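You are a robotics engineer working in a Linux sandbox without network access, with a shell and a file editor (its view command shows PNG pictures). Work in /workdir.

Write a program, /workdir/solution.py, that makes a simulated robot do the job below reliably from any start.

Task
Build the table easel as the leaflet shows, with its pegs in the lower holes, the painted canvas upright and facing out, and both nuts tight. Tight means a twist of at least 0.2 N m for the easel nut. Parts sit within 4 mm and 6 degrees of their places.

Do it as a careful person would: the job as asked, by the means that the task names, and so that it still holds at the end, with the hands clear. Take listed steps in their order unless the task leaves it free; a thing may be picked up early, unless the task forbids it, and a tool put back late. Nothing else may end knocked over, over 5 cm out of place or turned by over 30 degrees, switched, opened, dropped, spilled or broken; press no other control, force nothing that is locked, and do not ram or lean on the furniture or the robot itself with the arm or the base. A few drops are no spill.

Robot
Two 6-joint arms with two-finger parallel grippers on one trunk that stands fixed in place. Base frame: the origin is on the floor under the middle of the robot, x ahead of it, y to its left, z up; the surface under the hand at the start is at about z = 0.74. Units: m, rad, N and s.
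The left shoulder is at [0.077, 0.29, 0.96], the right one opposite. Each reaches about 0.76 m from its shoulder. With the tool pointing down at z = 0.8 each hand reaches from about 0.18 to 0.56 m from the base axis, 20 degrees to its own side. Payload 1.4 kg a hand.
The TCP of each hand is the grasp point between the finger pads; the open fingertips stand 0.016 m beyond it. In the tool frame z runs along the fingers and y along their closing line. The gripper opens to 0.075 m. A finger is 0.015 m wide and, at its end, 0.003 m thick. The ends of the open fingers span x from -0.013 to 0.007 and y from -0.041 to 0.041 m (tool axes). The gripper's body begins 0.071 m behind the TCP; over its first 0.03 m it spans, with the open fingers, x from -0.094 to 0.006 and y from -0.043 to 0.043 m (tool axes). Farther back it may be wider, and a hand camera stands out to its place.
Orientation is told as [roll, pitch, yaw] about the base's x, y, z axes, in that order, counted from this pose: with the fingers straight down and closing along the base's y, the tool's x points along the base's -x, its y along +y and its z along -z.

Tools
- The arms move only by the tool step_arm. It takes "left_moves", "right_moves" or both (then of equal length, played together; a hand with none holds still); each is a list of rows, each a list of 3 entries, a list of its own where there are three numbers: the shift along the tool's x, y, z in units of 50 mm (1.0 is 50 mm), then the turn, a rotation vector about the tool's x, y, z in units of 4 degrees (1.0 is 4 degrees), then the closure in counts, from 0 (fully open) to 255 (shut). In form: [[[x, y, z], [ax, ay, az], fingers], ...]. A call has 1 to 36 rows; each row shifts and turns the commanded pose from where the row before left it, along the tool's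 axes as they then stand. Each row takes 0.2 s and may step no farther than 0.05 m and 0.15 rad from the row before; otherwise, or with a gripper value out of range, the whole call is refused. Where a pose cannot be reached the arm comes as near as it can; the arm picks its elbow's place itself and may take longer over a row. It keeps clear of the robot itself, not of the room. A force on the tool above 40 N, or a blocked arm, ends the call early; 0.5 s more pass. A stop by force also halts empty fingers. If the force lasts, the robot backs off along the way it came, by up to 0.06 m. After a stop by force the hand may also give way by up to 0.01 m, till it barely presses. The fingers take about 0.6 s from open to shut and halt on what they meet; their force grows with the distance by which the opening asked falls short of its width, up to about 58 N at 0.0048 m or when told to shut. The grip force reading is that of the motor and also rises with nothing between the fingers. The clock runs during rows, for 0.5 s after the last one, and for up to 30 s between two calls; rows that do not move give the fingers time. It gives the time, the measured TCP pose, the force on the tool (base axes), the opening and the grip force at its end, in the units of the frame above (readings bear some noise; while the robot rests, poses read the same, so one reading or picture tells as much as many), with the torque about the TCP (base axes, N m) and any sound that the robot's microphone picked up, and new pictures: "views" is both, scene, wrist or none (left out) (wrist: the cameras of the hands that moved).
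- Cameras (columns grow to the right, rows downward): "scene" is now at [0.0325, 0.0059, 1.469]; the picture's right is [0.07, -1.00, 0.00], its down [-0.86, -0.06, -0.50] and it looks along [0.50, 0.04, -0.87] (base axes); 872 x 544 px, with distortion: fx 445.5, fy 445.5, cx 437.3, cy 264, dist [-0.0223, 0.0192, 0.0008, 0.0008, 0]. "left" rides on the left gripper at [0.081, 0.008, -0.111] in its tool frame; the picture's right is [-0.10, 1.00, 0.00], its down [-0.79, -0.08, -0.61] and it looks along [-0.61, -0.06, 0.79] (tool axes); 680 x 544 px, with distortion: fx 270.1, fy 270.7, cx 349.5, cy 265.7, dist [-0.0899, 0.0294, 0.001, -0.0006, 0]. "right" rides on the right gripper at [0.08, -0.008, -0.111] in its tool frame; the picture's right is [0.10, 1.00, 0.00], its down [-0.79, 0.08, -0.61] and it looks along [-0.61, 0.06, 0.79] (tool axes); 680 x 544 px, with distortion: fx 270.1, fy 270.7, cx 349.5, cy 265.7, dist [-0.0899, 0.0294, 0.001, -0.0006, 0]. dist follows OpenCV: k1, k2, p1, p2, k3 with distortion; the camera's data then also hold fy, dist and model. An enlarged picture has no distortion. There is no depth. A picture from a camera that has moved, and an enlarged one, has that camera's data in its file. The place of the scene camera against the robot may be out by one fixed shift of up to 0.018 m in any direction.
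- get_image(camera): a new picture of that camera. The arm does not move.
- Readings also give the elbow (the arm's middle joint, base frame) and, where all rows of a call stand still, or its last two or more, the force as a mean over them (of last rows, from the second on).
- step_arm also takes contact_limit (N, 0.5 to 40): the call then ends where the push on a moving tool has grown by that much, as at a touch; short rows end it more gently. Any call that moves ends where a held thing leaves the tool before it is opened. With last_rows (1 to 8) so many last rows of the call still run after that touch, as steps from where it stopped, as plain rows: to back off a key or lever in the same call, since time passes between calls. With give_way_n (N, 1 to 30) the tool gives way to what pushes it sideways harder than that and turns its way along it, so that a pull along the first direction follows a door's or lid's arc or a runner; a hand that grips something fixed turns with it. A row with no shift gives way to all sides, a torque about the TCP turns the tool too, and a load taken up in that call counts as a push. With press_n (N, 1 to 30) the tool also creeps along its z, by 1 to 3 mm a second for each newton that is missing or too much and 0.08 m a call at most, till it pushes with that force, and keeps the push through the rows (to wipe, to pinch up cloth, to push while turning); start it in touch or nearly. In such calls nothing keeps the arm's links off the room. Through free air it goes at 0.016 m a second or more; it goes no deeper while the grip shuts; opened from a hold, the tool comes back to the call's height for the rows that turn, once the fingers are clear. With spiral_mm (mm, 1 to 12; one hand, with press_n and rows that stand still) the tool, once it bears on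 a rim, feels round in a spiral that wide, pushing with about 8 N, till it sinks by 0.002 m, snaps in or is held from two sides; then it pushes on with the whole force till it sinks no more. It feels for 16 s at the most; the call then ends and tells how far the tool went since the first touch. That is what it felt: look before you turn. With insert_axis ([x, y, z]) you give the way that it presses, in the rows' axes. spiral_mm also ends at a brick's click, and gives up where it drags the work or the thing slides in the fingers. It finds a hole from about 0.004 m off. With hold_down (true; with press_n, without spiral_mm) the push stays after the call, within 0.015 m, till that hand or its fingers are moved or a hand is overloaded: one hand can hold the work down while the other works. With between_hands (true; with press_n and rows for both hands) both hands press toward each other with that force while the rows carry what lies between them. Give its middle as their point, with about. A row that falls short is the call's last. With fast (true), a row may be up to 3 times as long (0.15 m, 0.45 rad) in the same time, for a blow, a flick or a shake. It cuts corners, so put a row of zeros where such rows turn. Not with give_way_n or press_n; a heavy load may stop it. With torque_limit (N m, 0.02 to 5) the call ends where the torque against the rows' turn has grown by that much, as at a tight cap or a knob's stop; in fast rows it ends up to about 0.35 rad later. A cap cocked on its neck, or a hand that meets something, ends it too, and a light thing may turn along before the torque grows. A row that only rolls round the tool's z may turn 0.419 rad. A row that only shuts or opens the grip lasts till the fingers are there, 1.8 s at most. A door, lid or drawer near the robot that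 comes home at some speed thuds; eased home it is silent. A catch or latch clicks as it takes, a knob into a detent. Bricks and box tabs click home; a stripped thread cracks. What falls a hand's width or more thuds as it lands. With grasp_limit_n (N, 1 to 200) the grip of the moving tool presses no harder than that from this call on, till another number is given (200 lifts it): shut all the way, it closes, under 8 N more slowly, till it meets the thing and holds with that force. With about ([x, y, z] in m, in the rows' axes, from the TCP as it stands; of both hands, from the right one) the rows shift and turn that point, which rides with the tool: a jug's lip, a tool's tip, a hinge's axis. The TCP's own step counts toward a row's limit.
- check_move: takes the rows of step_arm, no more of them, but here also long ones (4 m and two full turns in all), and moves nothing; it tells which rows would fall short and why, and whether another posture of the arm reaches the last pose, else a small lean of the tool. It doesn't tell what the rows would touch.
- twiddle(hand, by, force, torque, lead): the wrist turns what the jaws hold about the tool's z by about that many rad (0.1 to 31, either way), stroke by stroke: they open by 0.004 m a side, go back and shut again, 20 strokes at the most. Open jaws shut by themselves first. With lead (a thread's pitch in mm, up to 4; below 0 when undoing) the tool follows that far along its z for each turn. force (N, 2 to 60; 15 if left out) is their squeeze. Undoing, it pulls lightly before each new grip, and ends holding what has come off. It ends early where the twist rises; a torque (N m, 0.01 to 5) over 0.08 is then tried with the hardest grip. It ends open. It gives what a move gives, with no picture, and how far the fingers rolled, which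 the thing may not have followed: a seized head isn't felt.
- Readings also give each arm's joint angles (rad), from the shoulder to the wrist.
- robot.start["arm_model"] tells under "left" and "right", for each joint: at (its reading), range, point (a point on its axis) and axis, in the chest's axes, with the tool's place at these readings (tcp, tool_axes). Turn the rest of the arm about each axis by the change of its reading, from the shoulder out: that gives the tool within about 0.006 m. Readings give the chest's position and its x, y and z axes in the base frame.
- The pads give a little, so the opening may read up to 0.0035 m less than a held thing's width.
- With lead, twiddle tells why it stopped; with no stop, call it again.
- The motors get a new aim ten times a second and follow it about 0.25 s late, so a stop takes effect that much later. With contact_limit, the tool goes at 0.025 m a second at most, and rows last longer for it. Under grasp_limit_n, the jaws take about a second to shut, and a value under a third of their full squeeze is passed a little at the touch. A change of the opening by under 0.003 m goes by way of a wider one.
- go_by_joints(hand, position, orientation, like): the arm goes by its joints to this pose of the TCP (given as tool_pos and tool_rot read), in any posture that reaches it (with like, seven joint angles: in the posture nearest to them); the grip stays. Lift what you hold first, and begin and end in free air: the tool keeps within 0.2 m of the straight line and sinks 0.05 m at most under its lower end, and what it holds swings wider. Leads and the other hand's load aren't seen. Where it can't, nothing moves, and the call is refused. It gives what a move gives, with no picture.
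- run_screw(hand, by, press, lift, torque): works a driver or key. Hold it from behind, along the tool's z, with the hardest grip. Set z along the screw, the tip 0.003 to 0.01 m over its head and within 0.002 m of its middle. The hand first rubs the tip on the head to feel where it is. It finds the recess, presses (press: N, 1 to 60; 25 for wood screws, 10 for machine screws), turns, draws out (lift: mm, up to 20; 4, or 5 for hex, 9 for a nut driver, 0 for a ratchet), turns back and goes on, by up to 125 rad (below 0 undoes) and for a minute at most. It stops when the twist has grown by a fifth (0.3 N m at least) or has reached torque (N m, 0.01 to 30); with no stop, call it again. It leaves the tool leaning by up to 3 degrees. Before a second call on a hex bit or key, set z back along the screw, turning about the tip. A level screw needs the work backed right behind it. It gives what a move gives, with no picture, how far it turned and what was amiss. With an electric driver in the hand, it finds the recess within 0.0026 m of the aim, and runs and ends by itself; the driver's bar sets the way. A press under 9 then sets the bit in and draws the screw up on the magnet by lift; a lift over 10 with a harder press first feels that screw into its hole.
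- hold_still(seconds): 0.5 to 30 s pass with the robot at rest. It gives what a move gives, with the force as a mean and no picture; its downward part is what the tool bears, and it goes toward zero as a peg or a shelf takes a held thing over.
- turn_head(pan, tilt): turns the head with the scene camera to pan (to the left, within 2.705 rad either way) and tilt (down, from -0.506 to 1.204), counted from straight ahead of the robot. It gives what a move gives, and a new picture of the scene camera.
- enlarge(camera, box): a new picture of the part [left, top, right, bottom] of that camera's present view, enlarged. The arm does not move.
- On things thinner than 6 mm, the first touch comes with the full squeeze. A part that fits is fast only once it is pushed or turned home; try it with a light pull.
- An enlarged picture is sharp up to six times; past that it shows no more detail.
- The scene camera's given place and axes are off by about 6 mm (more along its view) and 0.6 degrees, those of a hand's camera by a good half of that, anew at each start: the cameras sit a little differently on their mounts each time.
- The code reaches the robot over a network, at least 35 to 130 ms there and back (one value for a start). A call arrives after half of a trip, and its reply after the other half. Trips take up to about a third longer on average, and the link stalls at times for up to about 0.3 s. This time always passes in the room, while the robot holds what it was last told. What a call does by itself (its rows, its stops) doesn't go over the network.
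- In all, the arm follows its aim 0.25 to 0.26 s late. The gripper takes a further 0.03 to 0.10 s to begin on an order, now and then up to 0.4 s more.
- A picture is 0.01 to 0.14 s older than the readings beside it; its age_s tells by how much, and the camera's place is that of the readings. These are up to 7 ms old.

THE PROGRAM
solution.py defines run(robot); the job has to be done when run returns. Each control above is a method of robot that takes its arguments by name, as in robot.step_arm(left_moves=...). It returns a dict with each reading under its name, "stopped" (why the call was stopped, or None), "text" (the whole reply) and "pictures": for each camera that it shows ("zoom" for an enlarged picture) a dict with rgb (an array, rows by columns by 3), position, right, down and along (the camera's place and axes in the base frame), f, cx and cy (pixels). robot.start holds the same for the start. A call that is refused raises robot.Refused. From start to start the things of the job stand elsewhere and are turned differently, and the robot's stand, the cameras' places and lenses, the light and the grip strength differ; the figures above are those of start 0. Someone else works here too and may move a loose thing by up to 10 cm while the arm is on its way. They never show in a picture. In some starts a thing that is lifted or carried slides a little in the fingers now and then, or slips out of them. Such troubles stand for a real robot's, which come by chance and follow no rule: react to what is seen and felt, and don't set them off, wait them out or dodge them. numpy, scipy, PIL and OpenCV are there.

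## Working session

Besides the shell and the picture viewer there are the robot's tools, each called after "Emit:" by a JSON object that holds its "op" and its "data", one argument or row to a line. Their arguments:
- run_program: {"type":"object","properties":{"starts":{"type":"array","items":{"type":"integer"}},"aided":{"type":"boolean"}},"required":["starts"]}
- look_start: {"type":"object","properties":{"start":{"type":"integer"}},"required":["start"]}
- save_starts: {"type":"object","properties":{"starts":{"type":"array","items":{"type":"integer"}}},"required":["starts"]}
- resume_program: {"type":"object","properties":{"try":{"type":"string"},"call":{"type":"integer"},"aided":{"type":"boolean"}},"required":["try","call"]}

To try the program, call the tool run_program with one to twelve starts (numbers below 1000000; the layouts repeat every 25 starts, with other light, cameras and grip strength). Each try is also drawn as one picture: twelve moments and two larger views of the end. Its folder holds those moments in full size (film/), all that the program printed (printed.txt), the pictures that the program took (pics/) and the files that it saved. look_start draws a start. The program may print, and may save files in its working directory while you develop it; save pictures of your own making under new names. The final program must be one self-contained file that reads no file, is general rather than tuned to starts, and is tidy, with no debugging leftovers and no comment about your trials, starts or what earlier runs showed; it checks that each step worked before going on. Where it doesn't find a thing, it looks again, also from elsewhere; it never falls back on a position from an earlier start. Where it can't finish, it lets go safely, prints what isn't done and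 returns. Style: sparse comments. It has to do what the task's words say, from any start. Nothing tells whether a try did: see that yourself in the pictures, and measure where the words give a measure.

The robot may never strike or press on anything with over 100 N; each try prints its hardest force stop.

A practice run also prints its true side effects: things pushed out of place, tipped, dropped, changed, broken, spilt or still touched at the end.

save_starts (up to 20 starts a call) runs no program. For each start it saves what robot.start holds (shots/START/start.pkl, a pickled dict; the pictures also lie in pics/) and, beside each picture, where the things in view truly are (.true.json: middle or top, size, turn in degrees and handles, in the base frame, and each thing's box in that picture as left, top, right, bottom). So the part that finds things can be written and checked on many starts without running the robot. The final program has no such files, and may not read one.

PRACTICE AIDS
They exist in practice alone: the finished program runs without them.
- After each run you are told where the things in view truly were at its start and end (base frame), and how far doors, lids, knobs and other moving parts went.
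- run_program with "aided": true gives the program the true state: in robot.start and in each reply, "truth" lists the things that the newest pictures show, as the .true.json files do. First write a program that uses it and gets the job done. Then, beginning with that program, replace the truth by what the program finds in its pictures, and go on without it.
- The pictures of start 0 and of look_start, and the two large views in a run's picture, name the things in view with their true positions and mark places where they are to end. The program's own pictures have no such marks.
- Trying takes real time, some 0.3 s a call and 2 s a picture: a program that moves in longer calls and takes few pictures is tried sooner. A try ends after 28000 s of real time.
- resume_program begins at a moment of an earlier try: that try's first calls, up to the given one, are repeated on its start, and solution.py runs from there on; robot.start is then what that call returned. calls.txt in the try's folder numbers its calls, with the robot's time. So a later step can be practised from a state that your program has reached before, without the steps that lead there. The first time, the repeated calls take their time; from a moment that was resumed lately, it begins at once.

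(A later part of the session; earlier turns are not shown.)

```bash
cd /workdir/dev; wc -l *.py; cat job.py
```

```text
   257 arm.py
   117 belief.py
   167 bench.py
    85 body.py
    43 build.py
    13 ck.py
    50 dims.py
    21 dims2.py
    33 explore.py
    50 fake.py
   135 find.py
   159 geom.py
   335 handle.py
    60 harness.py
   607 job.py
   160 kin.py
    42 mock.py
    23 parts.py
   506 plan.py
     6 sh.py
     5 sub.py
    15 truth.py
    38 util.py
   266 vision.py
   289 vision_old.py
  3482 total
import contextlib
from handle import *


PLAYS = {'foot': adjoint(mm(0, 60.8)) @ spread((0.3, 0.3, 0.1), (0.1, 0.1, 1)) @ adjoint(mm(0, 60.8)).T,
         'upright': spread(0.6, (1.3, 1.3, 1.5)), 'peg': spread(1, (3, 0.1, 3)), 'ledge': spread(1, 2), 'canvas': spread(3, 2),
         'head': spread(2, 2), 'nut': spread(2, 2)}
TRIES = 0.0005 * np.array([(0, 0), (0, 0), (1, 1), (0, 0), (-1, -1), (1, -1), (0, 0), (-1, 1), (2, 0), (-2, 0), (0, 2), (0, -2)])


class Job(Handler):
    """Builds the easel, slot by slot."""

    pressing = slot = threaded = None

    def prepare(self):
        for arm in self.arms:
            T = self.parking(arm)
            self.call('go_by_joints', hand=arm.name, position=T[:3, 3].tolist(), orientation=euler_of(T))
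            arm.command = ik(arm.side, T)
        self.survey()
        self.mark('surveyed')
        for arm in self.arms:
            self.calibrate(arm)
            self.park(arm)
        self.hunt(('rail', 'foot', 'ledge'), 3)
        self.site = self.choose_site()
        self.note('site', self.site[:3, 3], yaw_of(self.site))
        self.mark('prepared')

    def report(self, trouble):
        print('Trouble: %s.' % trouble)

    def mark(self, name):
        pass

    def shift_aside(self, part, endings, worth=NEVER):
        """Puts a part where it is easier to take, if there is a way that is worth it; tells whether it did."""
        starts = self.starts(part)
        found = self.stopover(part, starts, endings)
        if not found and part in self.blockers(self.easel):
            found = self.stopover(part, starts, {(arm, grasp): grasp.cost for arm in self.arms for grasp in GRASPS[part.kind]})
        if found and found[0] < worth:
            cost, arm, grasp, W = found
            self.note('aside', part.kind, arm.name, cost, grasp.slant, W[:3, 3], yaw_of(W))
            self.take(arm, part, grasp)
            self.put_down(arm, W)
        elif worth == NEVER and (found := self.drag_way(part)):
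            self.drag(part, found)
        else:
            return False
        self.mark('aside')
        return True

    def lay_aside(self, arm):
        """Puts the held part down for a new grasp; the canvas, which cannot be put down, goes to the other hand."""
        part = arm.held
        starts, endings = {(arm, self.present_grasp(arm)): 0}, self.endings(self.slot_for(part), self.easel)
        found = (self.meeting if part.kind == 'canvas' else self.stopover)(part, starts, endings)
        if found:
            (self.hand_over if part.kind == 'canvas' else self.put_down)(arm, *found[3:])
        return bool(found)

    def make_room(self, slot):
        """Clears the site, and brings near what will be out of reach once the easel stands; tells whether it moved a part."""
        blockers = [t for t in self.blockers(self.easel) if t.kind != slot.kind]
        far = [t for t in self.loose() if t.kind not in ('canvas', slot.kind) and self.moves[t.kind] < 3
               and not self.behind_canvas(t) and len(self.starts(t, None, 3, self.to_come(t))) < 3]
        for part in blockers + far:
            if self.moves[part.kind] < 7 and self.shift_aside(part, self.endings(self.slot_for(part), self.easel)):
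                self.moves[part.kind] += 1
                return True
        return False

    def behind_canvas(self, part):
        return part.kind in ('head', 'nut') and any(np.linalg.norm((part.middle - c.middle)[:2]) < 0.13 for c in self.loose('canvas'))

    def fetch(self, slot):
        """Brings a part for the slot into a hand, in a grasp that can put it in."""
        for turn in range(6):
            if not self.loose(slot.kind):
                self.review()
                self.hunt([slot.kind])
            parts = [p for p in self.blockers(self.easel) if p.kind == slot.kind == 'foot'] or self.loose(slot.kind)
            parts.sort(key=lambda p: -len(self.starts(p, None, 8)))
            if not parts:
                raise Trouble('the %s is not to be found' % slot.kind)
            endings = self.endings(slot, self.easel, [t for t in self.loose() if t.kind != slot.kind]) or self.endings(slot, self.easel)
            choices = [(cost + endings[arm, grasp.final], part, arm, grasp) for part in parts
                       for (arm, grasp), cost in self.holds(part.kind, part.world, endings, [part]).items()]
            cost, part, arm, grasp = min(choices, key=lambda c: c[0], default=(NEVER, None, None, None))
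            worth = cost * (1.8 if slot.kind == 'nut' else 1) - 3 * turn
            if slot.kind == 'canvas':
                found = self.meeting(parts[0], self.starts(parts[0]), endings)
                if found and found[0] + 0.7 < cost:
                    self.note('fetch', 'meeting', found[1].name, found[0] + 3, cost, found[4][:3, 3])
                    self.take(found[1], parts[0], found[2])
                    self.lay_aside(found[1])
                    return self.carrier()
            elif worth > min(endings.values(), default=0) + 2 and any(self.shift_aside(p, endings, worth) for p in parts):
                continue
            if part:
                self.note('fetch', part.kind, arm.name, cost, len(choices), grasp.T[:3, 3], grasp.T[:3, 2])
                self.take(arm, part, grasp)
                return arm
            self.unsure = True
            break
        raise Trouble('no grasp was found for the %s' % slot.kind)

    def turned(self, arm, slot):
        """Gives the held part the axes of the best of the turns in which it can go into its slot."""
        room = Room(arm, self.built_before(slot, self.easel))
        self.belief.turn(arm.held, inv(slot.best_turn(room, self.easel, inv(arm.held.T), arm.width + 0.01)))

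    def lay_rail(self, arm, slot):
        part = arm.held
        self.put_down(arm, self.site)
        slot.part = part
        self.belief.insist(part, None, pose(rz(yaw_of(part.world)), (*part.world[:2, 3], TABLE)), spread((300, 300, 0.2), (0.1, 0.1, 300)))

    def guide(self, slot, base=None, tilt=0.):
        """How the held part is led in: by its key, or tilted, by its hole for one of two bases."""
        self.slot, self.base, self.tilt = slot, base, pose(ry(tilt))
        self.key = slot.key if base is None else shift((inv(slot.T) @ base.T)[0, 3]) @ slot.key

    def aim(self, out=0., aside=(0, 0)):
        """The pose for the key on the parts that it goes on, drawn out by some way."""
        slot = self.slot
        K = slot.T @ self.key @ shift(z=out)
        if len(slot.on) == 1:
            return slot.on[0].part.world @ inv(slot.on[0].T) @ K @ shift(*aside)
        ends = {s: s.part.world @ shift(z=(inv(s.T) @ K)[2, 3]) for s in slot.on}
        a, b = ends.values()
        x = unit(a[:3, 3] - b[:3, 3])
        y = unit(np.cross(a[:3, 2] + b[:3, 2], x))
        return pose(np.array([x, y, np.cross(x, y)]).T, ends.get(self.base, (a + b) / 2)[:3, 3]) @ shift(*aside)

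    def tool_at(self, arm, out=0., aside=(0, 0)):
        return self.aim(out, aside) @ self.tilt @ inv(arm.held.T @ self.key)

    def miss(self, arm):
        """How the held part's key lies to its way in: aside, still to go, and turned."""
        K = arm.held.world @ self.key @ inv(self.tilt)
        out = offset(self.aim(), K)[2]
        return offset(self.aim(out), K) + np.r_[0, 0, out, 0, 0, 0]

    def shaken(self, size=1.):
        """Takes in that the easel may have slid on the table, and its uprights rocked in their sockets."""
        self.belief.loosen(self.slots[0].part, spread((size, size, 0), (0, 0, 0.6 * size)))
        for slot in self.slots:
            if slot.part and slot.kind == 'upright':
                self.belief.loosen(slot.part, spread(0.05, np.array([0.25, 0.4, 0.3]) * size + (size > 1) * 0.5), slot.part.world @ mm(z=14))

    def relocate(self):
        """Finds the easel again after it may have been pushed some way."""
        self.belief.loosen(self.slots[0].part, spread((10, 10, 0), (0, 0, 5)))
        built = [s.part for s in self.slots if s.part]
        good = self.look(None, [built], apply(self.easel, (0, -0.04, 0.06)), 0.4)[0].good
        self.note('relocate', good, self.easel[:3, 3], yaw_of(self.easel))
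        return good

    def beside(self, arm, poses):
        """The room that is left for the other arm while this one goes through some poses."""
        swept = [arm.balls(q) for q in (arm.solve(T, -1) for T in [arm.T] + poses) if q is not None]
        swept += [moved(T, self.load(arm)) + (0, 0, 0, 0.008) for T in poses if arm.held]
        return Room(self.other(arm), self.solids(), np.vstack(swept))

    def steady(self, room, feet, grasps):
        """Holds the easel down by a foot: in a grip, or under shut fingers."""
        arm, options = room.arm, [(foot, g) for foot in feet for g in grasps]
        rise = shift(z=0.005 * (grasps is PRESSES))
        costs = [room.cost(rise @ foot.world @ g.T, g.open) + g.cost for foot, g in options]
        for k in np.argsort(costs)[:30]:
            foot, grasp = options[k]
            above = room.way_out(rise @ foot.world @ grasp.T, grasp.open) if costs[k] < NEVER else None
            if above is not None and self.room(arm).route(arm.q, arm.solve(above), arm.opening) is not None:
                break
        else:
            return False
        self.note('steady', arm.name, costs[k], grasp.T[:3, 3], grasp.T[:3, 2])
        self.go(arm, arm.solve(above), grasp.open + 0.004)
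        self.glance(arm, foot)
        self.pressing, T = arm, foot.world @ grasp.T
        if grasp.width:
            self.surround(arm, foot, grasp, T, above)
            arm.grip(0)
            T = arm.T
        else:
            arm.line(shift(z=0.006) @ T)
            arm.settle(shift(z=0.004) @ T, 1.5, 1, 2)
        arm.push([T] * 2, -2.5 * EZ, FINGERTIP)
        arm.push([T] * 2, -8 * EZ, FINGERTIP)
        self.note('presses', offset(T, arm.T), arm.force, arm.opening)
        return True

    def unsteady(self):
        arm, self.pressing = self.pressing, None
        if arm:
            arm.push([arm.T] * 2, 0 * EZ, FINGERTIP)
            if arm.opening > 0.02:
                arm.grip(arm.opening + 0.014)
            arm.line(shift(z=0.005) @ arm.T, free=False)
            self.back_off(arm, arm.opening)

    def observers(self, arm, out):
        """The cameras that are to watch a part go in; the other hand comes to help where its view adds much."""
        other, room = self.other(arm), self.beside(arm, [self.tool_at(arm, z) for z in np.linspace(out, 0, 3 + int(out / 0.025))])
        if self.slot.kind == 'peg' and self.steady(room, [self.slot.on[0].on[0].part], PRESSES):
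            return [arm, None, other]
        weights = np.array([1, 1, 0.2, 0.02 ** 2, 0.02 ** 2, 0.02 ** 2])
        q = self.vantage(other, [arm.held] + [s.part for s in self.slot.on], self.aim(out), self.slot.span, weights, room)
        if q is None or self.room(other).route(other.q, q, WIDEST) is None:
            return [arm, None]
        self.go(other, q, WIDEST)
        self.glance(other)
        return [arm, None, other]

    def inspect(self, arm, out):
        """Looks at the held part and the parts that it goes on."""
        slot = self.slot
        parts = [arm.held] + [s.part for s in slot.on]
        middle = self.aim(out) @ inv(self.key) @ slot.key @ shift(z=min(0, slot.mouth - out) * (out > slot.mouth))
        seen, missed = self.watch(self.eyes, parts, middle, slot.span)
        self.note('seen', self.miss(arm), len(seen), len(missed))
        if missed:
            if arm.held in missed:
                self.feel(arm)
            if missed - {arm.held}:
                self.relocate()
            seen, missed = self.watch(self.eyes, parts, middle, slot.span)
        if not seen >= ({self.base.part} if self.base else set(parts[1:])) or (missed and out > slot.mouth):
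            raise Trouble('the %s and its place are not both to be seen' % slot.kind)
        return self.miss(arm)

    def align(self, arm, out, within=1.):
        """Looks and corrects till the held part is on its way in, some way out."""
        for _ in range(4):
            miss = self.inspect(arm, out)
            if np.abs(miss[:2]).max() * 1000 < within and np.abs(miss[3:]).max() < 0.02:
                return
            arm.settle(self.tool_at(arm, out), (within / 2, within / 2, 1.5), 0.5, 2, arm.held.T @ self.key)

    def shove(self, arm, out, force, wiggle=0.):
        """Moves the held part along its way in and pushes, rocking it by wiggle degrees; gives how far it still has to go."""
        key, goal, start = arm.held.T @ self.key, self.aim(out) @ self.tilt, self.miss(arm)[2]
        poses = [self.aim(z) @ self.tilt for z in np.linspace(start, out, int(abs(start - out) / 0.005) + 2)[1:]] + [goal] * 2
        if wiggle:
            sway = [math.radians(wiggle) * np.array([math.cos(t), math.sin(t), 0.6 * math.sin(1.5 * t)]) for t in np.arange(10) * 1.2]
            poses += [goal @ pose(rot(v)) for v in sway] + [goal] * 2
        arm.push([K @ inv(key) for K in poses], -force * goal[:3, 2], key[:3, 3])
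        self.note('shove', out * 1000, force, wiggle, self.miss(arm), arm.force)
        return self.miss(arm)[2]

    def enter(self, arm, depth=0.0055, above=0.003):
        """Tries the part at the mouth, a little elsewhere each time, till it goes in."""
        mouth, level = self.slot.mouth, self.slot.kind == 'peg'
        for k, aside in enumerate(TRIES):
            arm.line(self.tool_at(arm, mouth + above, aside), 0.03, False)
            if k % 3 == 0:
                self.shaken(0.5 * (k > 0))
                self.align(arm, mouth + above)
            arm.settle(self.tool_at(arm, mouth + above, aside), (0.4, 0.4, 1.5), 0.5, 4, arm.held.T @ self.key)
            self.note('settle', self.miss(arm))
            arm.line(self.tool_at(arm, mouth - depth, aside), 0.015, False)
            self.note('peck', self.miss(arm))
            if self.miss(arm)[2] > mouth - 0.0035:
                self.shove(arm, mouth - depth, 2.5 if self.pressing else 1.2, 0.7)
            if level:
                self.shaken(1.5)
                self.inspect(arm, mouth)
            if self.miss(arm)[2] < mouth - 0.003:
                return
        raise Trouble('the %s does not go in' % self.slot.kind)

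    def home(self, arm, force):
        """Pushes a part that has entered all the way in."""
        while (stage := self.miss(arm)[2] - 0.025) > 0.008:
            if self.shove(arm, stage, 0.5) > stage + 0.006 and self.shove(arm, stage, force, 1) > stage + 0.006:
                raise Trouble('the %s sticks on its way' % self.slot.kind)
< truncated lines 307-320 >
... arm.held)
        self.eyes = self.observers(arm, slot.mouth + 0.003)
        self.mark('over ' + slot.kind)

    def release(self, arm, slot):
        """Lets go of a part in its slot and checks that it sits there; if not, grips it again to push it home."""
        part, parent = arm.held, slot.on[0] if slot.kind in ('upright', 'peg') else self.slots[0]
        for last in (False, False, True):
            grasp = self.present_grasp(arm)
            self.shove(arm, 0, 0)
            self.let_go(arm, 0.008)
            self.shaken()
            self.belief.attach(part, parent.part)
            if slot.kind == 'upright':
                part.T = part.T @ mm(z=14) @ pose(rx(-0.018)) @ mm(z=-14)
            fit = self.glance(arm, part).get(part)
            if not (fit and fit.good):
                self.belief.loosen(part, spread(3, 3), part.world @ shift(*part.shape.centre))
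                if not self.watch([arm, None], [part] + [s.part for s in slot.on], part.world, 1.3 * slot.span)[0] >= {part}:
                    self.belief.attach(part, None)
                    self.unsure = True
                    raise Trouble('the %s has not stayed in its place' % part.kind)
            place = self.aim() @ inv(self.key)
            miss = offset(place, part.world)
            self.note('placed', miss)
            if last or (np.abs(miss[:3]).max() < 0.0024 and np.abs(miss[3:] * (1, part.kind != 'peg', 1)).max() < 0.08):
                break
            self.seize(arm, part, grasp)
            self.lay_canvas(arm, slot) if slot.kind == 'canvas' else self.home(arm, 5)
        self.unsteady()
        slot.part = part
        self.belief.insist(part, parent.part, inv(parent.part.world) @ place, PLAYS[slot.kind])

    def lay_foot(self, arm, slot):
        self.enter(arm)
        self.home(arm, 4)

    lay_upright = lay_foot

    def lay_peg(self, arm, slot):
        self.enter(arm)
        for force, wiggle, near in ((0.5, 0, 0.001), (2, 1, 0.001), (3, 2, 0.002), (4, 2, 0.003)):
            self.shove(arm, -0.001, force, wiggle)
            self.shaken(1.5)
            if self.inspect(arm, slot.mouth)[2] < near:
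                return
        raise Trouble('the peg does not go home')

    def lay_ledge(self, arm, slot):
        """Tilted a little, it takes the upright far from the hand first, and then leads that one along."""
        hand = inv(arm.held.T)[0, 3]
        far, near = sorted(slot.on, key=lambda s: s.T[0, 3] * hand)
        for base in (far, near):
            self.guide(slot, base, math.copysign(TILT, far.T[0, 3]))
            self.enter(arm, above=0.003 if base is far else 0.002)
        self.guide(slot)
        self.home(arm, 2.5)

    lay_head = lay_ledge

    def lay_canvas(self, arm, slot):
        arm.line(self.tool_at(arm, 0.013, (0, -0.004)))
        self.inspect(arm, 0.013)
        arm.settle(self.tool_at(arm, 0.013, (0, -0.003)), (1.5, 1, 1.5), 0.7, 3, arm.held.T)
        arm.line(self.tool_at(arm, 0.003, (0, -0.002)), 0.02, False)
        self.home(arm, 2)

    def stroke(self, start, end, out, sink=0.):
        """Tool poses that turn around a stud from one angle to another."""
        n = int(abs(end - start) / 0.13) + 1
        return [self.aim(out - sink * k / n) @ pose(rz(start + (end - start) * k / n)) @ self.hold for k in range(1, n + 1)]

    def angle(self, arm):
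        return (yaw_of(inv(self.aim()) @ arm.T @ inv(self.hold)) - 1) % -(2 * np.pi) + 1

    def height(self, nut, eyes):
        """How far a nut is seen to stand above the head rail."""
        head = self.slots[9].part
        self.shaken(0.7)
        self.belief.loosen(head, spread((0.1, 0.1, 0.02), (0.3, 0.05, 0.2)), self.aim())
        self.belief.loosen(nut, spread((0.1, 0.1, 0.8), (0.3, 0.3, 0)))
        seen, missed = self.watch(eyes, [nut, head, self.slot.on[0].part], nut.world, 0.07)
        if missed:
            self.relocate()
            seen, missed = self.watch(eyes, [nut, head, self.slot.on[0].part], nut.world, 0.07)
        self.note('height', (inv(head.world) @ nut.world)[:3, 3] * 1000, offset(self.aim(), nut.world)[:3] * 1000, len(seen), len(missed))
        return (inv(head.world) @ nut.world)[2, 3] - head.shape.high[2] if seen >= {nut, head} else None

    def start_nut(self, arm, span):
        """Sets the nut on its stud and turns it, till a light pull shows that the thread has taken."""
        nut, mouth = arm.held, self.slot.mouth
        for aside in TRIES[1:]:
            arm.line(self.tool_at(arm, mouth + 0.005), 0.03)
            self.shaken(0.7)
            self.align(arm, mouth + 0.005, 0.9)
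            self.hold = inv(nut.T)
            arm.settle(self.tool_at(arm, mouth + 0.002, aside), (0.4, 0.4, 1.5), 0.5, 4, nut.T)
            arm.line(self.tool_at(arm, mouth - 0.001, aside), 0.015, False)
            out = self.shove(arm, mouth - 0.0005, 1.5)
            if out < mouth - 0.003:
                continue
            arm.push(self.stroke(0, -span, out, 0.0005), -1.5 * self.aim()[:3, 2], nut.T[:3, 3])
            arm.line(self.stroke(-span, -span, mouth + 0.0035)[0], 0.015, False)
            upright = self.slot.on[0]
            self.belief.loosen(upright.part, spread((0, 0, 2), 0))
            height = self.height(nut, self.eyes)
            self.belief.loosen(upright.part, spread((0, 0, 3), 0))
            self.belief.insist(upright.part, upright.on[0].part, FLOOR, spread((300, 300, 0.2), 300))
            self.note('pulled', self.miss(arm), arm.force)
            if height is not None and height < mouth + 0.0008:
                arm.push(self.stroke(-span, -span, out) * 3, -1.5 * self.aim()[:3, 2], nut.T[:3, 3])
                return
            arm.follow(arm.path(self.stroke(-span, 0, mouth + 0.005)))
        raise Trouble('the nut does not take the thread')

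    def regrip(self, arm, nut, angle, force):
        """Opens, turns the hand back around the nut and grips it again; gives the nut's height."""
        for _ in range(3):
            arm.grip(0.037)
            out = max(0, offset(self.aim(), nut.world)[2])
            arm.follow(arm.path(self.stroke(self.angle(arm), angle, out)))
            height = self.height(nut, [arm])
            goal = self.stroke(angle, angle, offset(self.aim(), nut.world)[2])[0]
            for within, tries in ((1.2, 2), (2.5, 3)):
                arm.settle(goal, within, within, tries, inv(self.hold))
            arm.grip(0, force)
            if 0.021 < arm.opening < 0.029:
                return height
        raise Trouble('the fingers missed the nut')

    def run_down(self, arm, nut, span):
        for _ in range(int(4 + 55 / span)):
            height = self.regrip(arm, nut, 0, 28)
            path = arm.path(self.stroke(0, -span, offset(self.aim(), nut.world)[2], 0.00017 * span))
            arm.anchor()
            stopped = arm.send(arm.aims(path)[0], torque_limit=0.12)['stopped']
            nut.T = nut.T @ shift(z=0.00017 * self.angle(arm))
            self.note('stroke', self.angle(arm), arm.opening)
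            if stopped and (height or 0) < 0.0015:
                return
        raise Trouble('the nut does not come down')

    def twist(self, arm, goal):
        """Turns the gripped nut on in small steps; tells whether it has come to stand the twist."""
        axis, out = self.aim()[:3, 2], offset(self.aim(), arm.T @ inv(self.hold))[2]
        felt = [0.1, 0.1]
        while np.mean(felt[-2:]) < goal and self.angle(arm) > -0.65 and len(felt) < 24:
            poses = self.stroke(self.angle(arm), self.angle(arm) - 0.045, out) * 3
            reply = arm.push(poses, 0 * EZ, (0, 0, 0), (0.06 - np.mean(felt[-2:])) * axis)
            felt.append(np.array(reply[arm.name + '_moment']) @ axis)
            self.note('twist', felt[-1], math.degrees(self.angle(arm)), arm.force, (inv(self.aim()) @ arm.T @ inv(self.hold))[:3, 3] * 1000)
        return np.mean(felt[-2:]) >= goal

    def lay_nut(self, arm, slot):
        nut = arm.held
        high, low = slot.arc(Room(arm, self.built_before(slot, self.easel)), self.aim(), inv(nut.T), 0.036)
        span = min(high - low - 0.15, 3.3)
        self.belief.attach(self.slots[9].part, slot.on[0].part)
        self.start_nut(arm, span)
        self.belief.attach(nut, slot.on[0].part)
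        arm.held, nut.T, self.threaded = None, nut.T @ pose(rz(span)), (arm, nut, span)
        self.mark('started')

    def tighten(self, arm, nut):
        arm.grip(0.037)
        room = self.beside(arm, self.stroke(self.angle(arm), 0, 0) + self.stroke(0, -0.8, 0))
        if not any(self.steady(room, [s.part for s in self.slots[1:3]], grasps) for grasps in (GRASPS['foot'], PRESSES)):
            raise Trouble('the easel cannot be held down')
        for goal in (0.4, 0.4, 0.38, 0.35, 0.33):
            self.regrip(arm, nut, -0.1, 200)
            if self.twist(arm, goal):
                arm.grip(0.037)
                self.back_off(arm, 0.037)
                return self.unsteady()
        raise Trouble('the nut does not get tight')

    def screw(self, slot):
        """Runs down and tightens the nut that has taken its thread."""
        arm, nut, span = self.threaded
        self.guide(slot)
        if gap(arm.T, nut.world)[0] > 0.025:
            out = offset(self.aim(), nut.world)[2]
            above = self.room(arm).way_out(self.stroke(-span / 2, -span / 2, out)[0], 0.037, far=0.03)
            self.go(arm, arm.path([self.stroke(-span / 2, -span / 2, out + 0.016)[0] if above is None else above])[0], 0.037)
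            self.height(nut, [arm, None])
            arm.line(self.stroke(-span / 2, -span / 2, offset(self.aim(), nut.world)[2])[0])
        self.run_down(arm, nut, span)
        self.mark('seated')
        self.tighten(arm, nut)
        slot.part, self.threaded = nut, None

    def carrier(self):
        return next((a for a in self.arms if a.held), None)

    def fill(self, slot):
        if self.carrier() and self.carrier().held.kind != slot.kind:
            if not self.lay_aside(self.carrier()):
                raise Trouble('there is no place to put the %s down' % self.carrier().held.kind)
        if not (self.carrier() or self.threaded):
            if self.unsure:
                return self.review()
            if slot.kind in ('rail', 'foot') and self.make_room(slot):
                return
            self.turned(self.fetch(slot), slot)
            self.mark('holds ' + slot.kind)
        arm = self.carrier()
        if arm:
            if slot.on and self.slot is not slot:
                self.present(arm, slot)
            getattr(self, 'lay_' + slot.kind)(arm, slot)
        if self.threaded:
            self.screw(slot)
        elif slot.on:
            self.release(arm, slot)
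        self.slot = self.tried = None
        self.mark('done ' + slot.kind)

    def withdraw(self, arm):
        """Draws the held part back out along its way in."""
        out = self.slot.shifts[0][:3, 3] @ self.slot.key[:3, 2]
        if self.miss(arm)[2] < out - 0.003 and np.abs(self.miss(arm)[:2]).max() < 0.03:
            self.shove(arm, out, -0.5)

    def recover(self, again):
        """Frees both hands after a trouble. A part that has given trouble again is put down for a new grasp."""
        if self.tried:
            self.failures[self.tried] += 0.7
        for arm in self.arms:
            arm.grip(0, 45) if arm.held else arm.anchor()
            if arm.held and not arm.holding():
                self.note('dropped', arm.held.kind, arm.T[:3, 3])
                lost, arm.held, self.unsure = arm.held, None, True
                self.forget(lost)
        arm, slot = self.carrier(), self.slot
        if arm and slot:
            self.withdraw(arm)
        self.slot = None
        self.unsteady()
        for idle in self.arms:
            if idle is not arm and self.room(idle).gap(idle.q, idle.opening) < 0.006:
                idle.grip(idle.opening + 0.012)
                self.back_off(idle, idle.opening)
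        if self.slots[0].part:
            self.park(self.other(arm) if arm else self.arms[1])
            self.shaken(3)
            self.relocate()
        if arm and again:
            self.lay_aside(arm)

    def build(self):
        if self.site is None:
            self.prepare()
        troubles, mend = collections.Counter(), False
        while slot := next((s for s in self.slots if s.part is None), None):
            try:
                if mend:
                    mend = False
                    self.recover(troubles[slot] % 2 == 0)
                    self.mark('recovered')
                self.fill(slot)
            except Trouble as trouble:
                self.report(trouble)
                self.note('TROUBLE', trouble)
                self.mark('trouble')
                troubles[slot] += 1
                mend = True
                if troubles[slot] > 6:
                    raise
        for arm in self.arms:
            self.park(arm)
        self.mark('finished')

    def astray(self):
        """The parts that a last look does not show in their places."""
        self.shaken()
        self.relocate()
        built = [s.part for s in self.slots]
        fits = self.look(None, [[part] for part in built], apply(self.easel, (0, 0, 0.12)), 0.42)
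        return [part.kind for part, fit in zip(built, fits) if fit.count > 40 and fit.quality < 0.4]

    def set_down(self, arm):
        """Puts the held part wherever it can rest."""
        part = arm.held
        places = [(0, self.boards[1].world @ CANVAS_STAND)] if part.kind == 'canvas' else self.places(part, True)
        for _, W in sorted(places, key=lambda p: -p[0]):
            if self.holds(part.kind, W, [(arm, self.present_grasp(arm))], [part]):
                return self.put_down(arm, W)

    def lower(self, arm):
        """Takes the held part straight down till it touches, and lets go of it."""
        arm.anchor()
        path = [arm.solve(shift(z=-z) @ arm.T, -1) for z in np.arange(0.004, 0.3, 0.004)]
        arm.send(arm.aims(list(itertools.takewhile(lambda q: q is not None, path)) or [arm.q])[0], contact_limit=6)
        self.let_go(arm)

    def give_up(self):
        """Leaves nothing in the hands, and takes them away."""
        self.deadline = NEVER
        steps = [lambda arm: self.recover(False) if arm is self.arms[0] else None,
                 lambda arm: arm.held and self.set_down(arm), lambda arm: arm.held and self.lower(arm), self.park]
        for step, arm in itertools.product(steps, self.arms):
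                step(arm)


def run(robot):
    job = Job(robot)
    try:
        job.build()
        astray = job.astray()
    except Exception as trouble:
        job.give_up()
        print('Stopped, as %s. Not done: %s.' % (trouble, ', '.join(s.kind for s in job.slots if s.part is None) or 'the last look'))
    else:
        print('Not seen in place: %s.' % ', '.join(astray) if astray else 'The easel is built.')
```

```bash
cd /workdir/dev; cat handle.py
```

```text
from plan import *


class Handler(Planner):
    """Looks at parts, takes them and puts them down."""

    unsure, tried, chance = False, None, np.random.default_rng(0)

    def load(self, arm):
        return moved(arm.held.T, SKIN[arm.held.kind]) if arm.held else None

    def go(self, arm, q, opening=None):
        """Takes an arm to joint angles, clear of everything."""
        route = self.room(arm).route(arm.q, q, arm.opening if opening is None else max(opening, arm.opening), self.load(arm))
        if route is None:
            raise Trouble('there is no way for the %s arm' % arm.name)
        arm.travel(route, None if opening is None else closure(opening))

    def parking(self, arm):
        return pose(rz(1.2 * arm.side) @ DOWN, (0.13, 0.56 * arm.side, 0.98))

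    def park(self, arm):
        if gap(arm.T, self.parking(arm))[0] > 0.05:
            self.go(arm, arm.solve(self.parking(arm), -1))

    def glance(self, arm, first=None):
        """Looks through a hand's camera at all that it shows, and gives the fits."""
        view, undo = self.shoot(arm), self.belief.snapshot()
        shown = sorted(self.showing(view, self.things), key=lambda t: (t is first, -t.shape.radius))
        fits = self.sights(view, shown)
        resting = [t for t in shown if t.parent is None and t is not self.slots[0].part and fits[t].count > 25]
        if len(resting) > 2 and sum(fits[t].good for t in resting) < len(resting) / 2:
            for lead in [resting] + [[t] for t in resting[:5]] + [None]:
                undo()
                arm.refresh()
                if lead:
                    arm.distrust(0.3)
                    again = self.sights(view, [t for t in shown if [t] != lead]) if self.sight(view, lead, 0.5, True).good else {}
                    if sum(again[t].good for t in resting if t in again) >= max(2, 0.6 * len(resting)):
                        fits |= again
                        break
            self.note('lost', arm.name, lead and len(lead))
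        if any(fit.count > 40 and fit.quality < 0.4 and thing in self.loose() for thing, fit in fits.items()):
            self.unsure = True
        return fits

    def sights(self, view, things):
        return {t: self.sight(view, [t], 0.6 if t in self.boards else 0.72, t in self.boards) for t in things}

    def lens(self, arm):
        return self.lenses[arm.name if arm else 'scene']

    def zoom(self, arm, T, at, span):
        return float(np.clip(self.lens(arm)['size'][1] * apply(inv(T), at)[2] / self.lens(arm)['f'] / span, 1.05, 6))

    def look(self, arm, groups, at, span):
        """An enlarged look at a point, span wide, through a hand's camera or the head's."""
        view = self.shoot(arm, at, self.zoom(arm, (arm.camera if arm else self.head).world, at, span))
        return [self.sight(view, group) for group in groups]

    def prospect(self, arm, parts, K, span, q=None):
        """The doubt that a look would leave about each part, in the axes of the pose K; with q, from those joint angles."""
        T = self.head.world if arm is None else arm.camera.world if q is None else arm.pose(q) @ arm.camera.T
        view = Outlook(self.lens(arm), Frame(T), K[:3, 3], self.zoom(arm, T, K[:3, 3], span))
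        bodies = [(SAME, Balls(a.balls(q if a is arm else None))) for a in self.arms]
        doubts = []
        for part in parts:
            t = Trace(view, K, [part.solid], [o.solid for o in self.things if o is not part] + bodies, 14.)
            if len(t) < 10:
                doubts.append(spread(50, 1.5))
                continue
            J = t.rates(t.n)
            doubts.append(np.linalg.inv(J.T @ J / max(1., len(t) / 30.) ** 0.5 + np.linalg.inv(spread(50, 1.5))) + self.blur(view, K, t.P))
        return doubts

    def vantage(self, arm, parts, K, span, weights, room):
        """Joint angles from which a hand's camera best shows how the parts lie to each other, beside the other cameras."""
        known = sum(np.linalg.inv(sum(self.prospect(eye, parts, K, span))) for eye in (self.other(arm), None))
        rng, best = np.random.default_rng(2), (math.sqrt(weights @ np.diag(np.linalg.inv(known))), None)
        before, count = best[0], 0
        heading = math.atan2(K[1, 3] - 0.3 * arm.side, K[0, 3] - 0.06)
        for _ in range(700):
            yaw, pitch, swing, roll = rng.uniform((-0.5, -1.4, -1.2, -1.9), (0.5, 0, 1.2, 1.9))
            R = rz(heading + yaw) @ ry(pitch) @ rx(swing) @ rz(roll) @ DOWN
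            subject = apply(arm.camera.T, unit(rng.uniform((-0.8, -0.75, 1), (0.8, 0.1, 1))) * rng.uniform(0.12, 0.26))
            q = arm.solve(pose(R, K[:3, 3] - R @ subject), 0.1)
            if q is None or room.gap(q, WIDEST) < 0.025:
                continue
            doubt = np.linalg.inv(known + np.linalg.inv(sum(self.prospect(arm, parts, K, span, q))))
            best = min(best, (math.sqrt(weights @ np.diag(doubt)) + 1e-4 * np.abs(q - arm.q) @ LEVER, q), key=lambda b: b[0])
            count += 1
            if count == 45:
                break
        self.note('vantage', before * 1000, best[0] * 1000, count)
        return best[1] if before > 0.0004 and best[0] < 0.8 * before else None

    def watch(self, eyes, parts, K, span):
        """Looks at parts around the pose K through the cameras that show them; gives those seen, and those missed."""
        seen, missed = set(), set()
        for eye in eyes:
            shown = [p for p, d in zip(parts, self.prospect(eye, parts, K, span)) if d[0, 0] < 0.04 ** 2]
            if len(shown) > 1 or (shown and eye and eye.held):
                for part, fit in zip(shown, self.look(eye, [[p] for p in shown], K[:3, 3], span)):
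                    (seen if fit.good else missed if fit.count > 20 else set()).add(part)
        return seen, missed - seen

    def review(self):
        """Looks over the whole table and finds the parts that have moved."""
        for arm in self.arms:
            self.park(arm)
        view = self.survey_view()
        if self.slots[0].part and not self.slots[1].part and not self.sight(view, [self.slots[0].part]).good:
            self.slots[0].part = None
        for thing in self.loose():
            if thing.parent is None:
                self.belief.loosen(thing, spread(1.5, 1), thing.world @ shift(*thing.shape.centre))
                fit = self.sight(view, [thing])
                if not fit.good and fit.count > 25:
                    self.forget(thing)
        if self.missing():
            self.discover(view, self.on_table)
        self.unsure = False

    def in_sight(self, view, points, bodies):
        u, z = view.project(points)
        seen = view.inside(u, 20) & (z > 0.02)
        for T, shape in self.solids(self.boards) + [(SAME, Balls(balls)) for balls in bodies]:
            seen[seen] = ~shape.hides(apply(inv(T), points[seen]), apply(inv(T), view.eye), 0.006)
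        return seen

    def lookout(self, arm, grid, worth):
        """Seeks the joint angles from which a hand's camera sees most of what is worth seeing: its worth, the arm, they and the points."""
        room, best = Room(arm, self.solids()), (0, arm, arm.q, worth < 0)
        for k in range(420):
            q = self.chance.uniform((-0.9, 0, -1.2, -1.1, -0.8, -1.9), (0.9, 1, 0.2, 0.1, 0.8, 1.9))
            q[3] -= q[1] + q[2]
            q = q if k < 220 else best[2] + self.chance.normal(0, 0.13, 6)
            if arm.solve(arm.pose(q), 0.08) is not None and q[2] > -1.3:
                view = Outlook(self.lens(arm), Frame(arm.pose(q) @ arm.camera.T), grid[0], 1)
                ray = view.eye - grid
                seen = self.in_sight(view, grid, [arm.balls(q, WIDEST)]) & (ray[:, 2] > 1.6 * (ray * ray).sum(1))
                if worth @ seen > best[0] and room.gap(q, WIDEST) > 0.03:
                    best = worth @ seen, arm, q, seen
        return best

    def hunt(self, kinds, spare=0):
        """Looks for missing parts through the hands' cameras, first where the head cannot see; spare looks go to any kind."""
        grid = np.stack(np.meshgrid(np.arange(self.edge, 0.81, 0.025), np.arange(-0.64, 0.62, 0.025), [TABLE + 0.01]), -1).reshape(-1, 3)
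        apart = np.min([b.shape.distance(apply(inv(b.world), grid)) for b in self.boards], 0)
        likely = self.on_table[self.table.cells(grid)] * ramp(apart, 0.24, 0.06)
        grid, likely = grid[likely > 0], likely[likely > 0]
        overview = Outlook(self.lens(None), self.head, grid[0], 1)
        worth = likely * np.where(self.in_sight(overview, grid, [a.balls() for a in self.arms]), 0.015, 1.)
        for look in range(12):
            if not [kind for kind in self.missing() if kind in kinds or look < spare]:
                break
            _, arm, q, seen = max((self.lookout(arm, grid, worth) for arm in self.arms), key=lambda o: o[0])
            self.park(self.other(arm))
            self.go(arm, q, WIDEST)
            self.glance(arm)
            self.discover(self.shoot(arm), self.on_table)
            worth[seen] *= 0.15

    def calibrate(self, arm):
        """Learns an arm's errors from looks at the things on its side."""
        board = self.boards[arm.side < 0].world[:3, 3]
        for x, y, z, yaw, pitch, roll in ((-0.06, 0, 0.93, 0, 15, 0), (-0.08, -0.07, 0.88, -65, 10, 15), (-0.09, -0.14, 0.9, 20, 30, -20)):
            R = ry(-math.radians(pitch)) @ rx(math.radians(roll) * arm.side) @ rz(math.radians(yaw) * arm.side) @ DOWN
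            for up in (0, 0.03, 0.06):
                q = arm.solve(pose(R, (min(board[0], 0.48) + x, board[1] + y * arm.side, z + up)))
                if q is not None and self.room(arm).gap(q, WIDEST) > 0.03:
                    self.go(arm, q)
                    self.glance(arm)
                    break

    def close_look(self, arm, part, at):
        """Makes sure of a part from just above it."""
        self.belief.loosen(part, spread(1, 0.7), part.world @ shift(*part.shape.centre))
        fit = self.glance(arm, part).get(part)
        closer = self.look(arm, [[part]], at, min(0.16, 4 * part.shape.radius))[0]
        if not (fit and fit.good) and not (closer.good and closer.quality > 0.85):
            self.forget(part)
            self.unsure = True
        if self.unsure:
            raise Trouble('a part is not where it was')

    def surround(self, arm, part, grasp, goal, above):
        near = blend(goal, above, 0.45)
        arm.follow(arm.steps(near), True, closure(grasp.open))
        arm.settle(near, (2, 1.5, 2), 1.2, 3)
        arm.line(goal, 0.04)
        miss = arm.settle(goal, (1.2, 1.5, 1.2), 1.2, 3)
        self.note('take', part.kind, miss)
        if np.abs(miss[:3]).max() > 0.004:
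            arm.line(above)
            raise Trouble('the fingers did not get around the %s' % part.kind)

    def seize(self, arm, part, grasp):
        """Grips a part after a close look at it."""
        self.tried = arm, grasp.final
        above = self.room(arm).way_out(part.world @ grasp.T, grasp.open)
        if above is None:
            raise Trouble('the %s is not to be reached' % part.kind)
        self.go(arm, arm.solve(above), grasp.open + 0.008)
        self.close_look(arm, part, (part.world @ grasp.T)[:3, 3])
        room, goal = self.room(arm), part.world @ grasp.T
        rise = next((z for z in np.arange(0, 0.004, 0.0005) if room.cost(shift(z=z) @ goal, grasp.open) < NEVER), None)
        above = None if rise is None else room.way_out(shift(z=rise) @ goal, grasp.open)
        if above is None:
            raise Trouble('the %s lies otherwise than it seemed' % part.kind)
        self.surround(arm, part, grasp, shift(z=rise) @ goal, above)
        arm.grip(0, 9 if grasp.skew else 45)
        self.note('width', arm.opening, grasp.width)
        if not -0.005 < arm.opening - grasp.width < 0.003 + 0.025 * grasp.skew + 0.012 * grasp.slant:
            arm.grip(grasp.open)
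            arm.line(above)
            self.unsure = True
            raise Trouble('the fingers missed the %s' % part.kind)
        arm.held, arm.width = part, grasp.width - 0.001
        self.belief.attach(part, arm.tool)

    def take(self, arm, part, grasp):
        self.park(self.other(arm))
        self.seize(arm, part, grasp)
        up = self.lift(self.room(arm), part.kind, part.world, grasp)
        arm.line(shift(z=0.03) @ arm.T if up is None else up @ inv(part.world @ grasp.T) @ arm.T, 0.04)
        if grasp.skew:
            arm.grip(0, 45)
            self.note('width', arm.opening, grasp.width)
            part.T = inv(grasp.final.T) @ grasp.T @ part.T
        self.held_flat(arm, grasp)
        self.feel(arm)

    def held_flat(self, arm, grasp):
        """Takes in that the pads have drawn the part in between them."""
        M, loose = adjoint(grasp.final.T), 1 + 8 * grasp.skew + 30 * grasp.slant
        self.belief.loosen(arm.held, spread((0.7 * loose, 3, 0.7 * loose), (4, 1.5 * loose, 4)), arm.T)
        self.belief.insist(arm.held, arm.tool, inv(grasp.final.T), M @ spread((300, 0.4 * loose, 300), (0.8 * loose, 300, 0.8 * loose)) @ M.T)

    def feel(self, arm):
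        """Finds how the held part lies in the fingers now."""
        part, before = arm.held, arm.held.T
        for size in (0.5, 3, 7):
            self.belief.loosen(part, spread((size, 0.05 * size, size), (0.2 * size, 2 * size, 0.2 * size)), arm.T)
            if self.look(arm, [[part]], arm.T[:3, 3], min(0.2, 4 * part.shape.radius) * (1 + size / 8))[0].good:
                self.note('feel', size, offset(SAME, part.T @ inv(before)))
                return
        raise Trouble('the %s is not to be seen in the hand' % part.kind)

    def let_go(self, arm, spare=0.012):
        part = arm.held
        self.belief.attach(part, None)
        self.belief.loosen(part, spread(1, 1), arm.T)
        arm.held, opening = None, arm.width + 0.002 + spare
        arm.grip(opening)
        self.back_off(arm, opening)

    def back_off(self, arm, opening):
        room = self.room(arm)
        away = room.way_out(arm.T, opening)
        if away is None:
            away = room.way_out(arm.T, opening, far=0.03)
        arm.line(arm.T @ shift(z=-0.03) if away is None else away)

    @staticmethod
    def present_grasp(arm):
        grasp = Grasp((0, 0, 0), EY, -EZ, 0, arm.width * 1000)
        grasp.T = inv(arm.held.T)
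        return grasp

    def put_down(self, arm, W):
        """Lays the held part at W, where it rests on the table or a board."""
        part = arm.held
        above = self.lift(self.room(arm), part.kind, W, self.present_grasp(arm))
        if above is None:
            raise Trouble('the %s cannot be put there' % part.kind)
        self.go(arm, arm.solve(above))
        self.feel(arm)
        self.glance(arm, part)
        near = shift(z=0.008) @ W @ inv(part.T)
        arm.line(near)
        arm.settle(near, 2, 0.8, 3, part.T)
        arm.line(shift(z=-0.0015) @ W @ inv(part.T), 0.03, False)
        self.note('down', offset(W, part.world))
        self.let_go(arm)
        self.glance(arm, part)
        self.ground(part)

    def hand_over(self, giver, grasp, W):
        """Holds a part out at W for the other hand to take."""
        part, taker = giver.held, self.other(giver)
        self.park(taker)
        self.go(giver, giver.path([W @ inv(part.T)])[0])
        self.feel(giver)
        self.seize(taker, part, grasp)
        giver.held = None
        giver.grip(0.03)
        self.back_off(giver, 0.03)
        self.held_flat(taker, grasp)
        self.feel(taker)
        self.park(giver)

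    def drag(self, part, found):
        """Draws a part that cannot be gripped where it lies to a better place, under a fingertip."""
        arm, poses, way = found
        self.tried = arm, part
        self.note('drag', part.kind, arm.name, len(poses), poses[0][:3, 2], poses[0][:3, 3], poses[-1][:3, 3])
        self.park(self.other(arm))
        self.go(arm, arm.solve(Room(arm, self.solids()).way_out(shift(z=0.006) @ poses[0], 0)), 0.03)
        self.close_look(arm, part, poses[0][:3, 3])
        change = shift(*(part.world @ inv(way[0]) @ poses[0] - poses[0])[:3, 3])
        poses = [change @ blend(A, B, t) for A, B in zip(poses, poses[1:]) for t in (0, 1 / 3, 2 / 3)] + [change @ poses[-1]] * 3
        arm.follow(arm.steps(shift(z=0.006) @ poses[0]), True, closure(0))
        arm.settle(shift(z=0.004) @ poses[0], 1.5, 1.5, 2)
        arm.push(poses[:1] * 2, -2 * EZ, FINGERTIP)
        arm.push(poses[:1] * 2, -4.5 * EZ, FINGERTIP)
        lead = np.zeros(3)
        for k in [*range(0, len(poses) - 3, 6), len(poses) - 2, len(poses) - 2]:
            arm.push(poses[k:k + 7], -4.5 * EZ + lead, FINGERTIP)
            lead = np.clip(lead + 110 * (poses[k:k + 7][-1] - arm.T)[:3, 3] * (1, 1, 0), -3, 3)
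        self.note('dragged', (arm.T - poses[-1])[:3, 3] * 1000, arm.force)
        at = shift(*arm.T[:3, 3])
        self.belief.put(part, None, shift(*(arm.T - poses[-1])[:3, 3] * (1, 1, 0)) @ change @ way[-1], spread(1, 3))
        self.belief.loosen(part, spread((6, 6, 2), (1, 1, 10)), at)
        arm.push([arm.T] * 2, 0 * EZ, FINGERTIP)
        arm.line(shift(z=0.007) @ arm.T, free=False)
        self.back_off(arm, 0)
        arm.grip(0.05)
        fit = self.glance(arm, part).get(part)
        if fit and fit.good:
            self.note('lies', offset(change @ way[-1], part.world))
            self.ground(part)
        else:
            self.forget(part)
        self.review()
```

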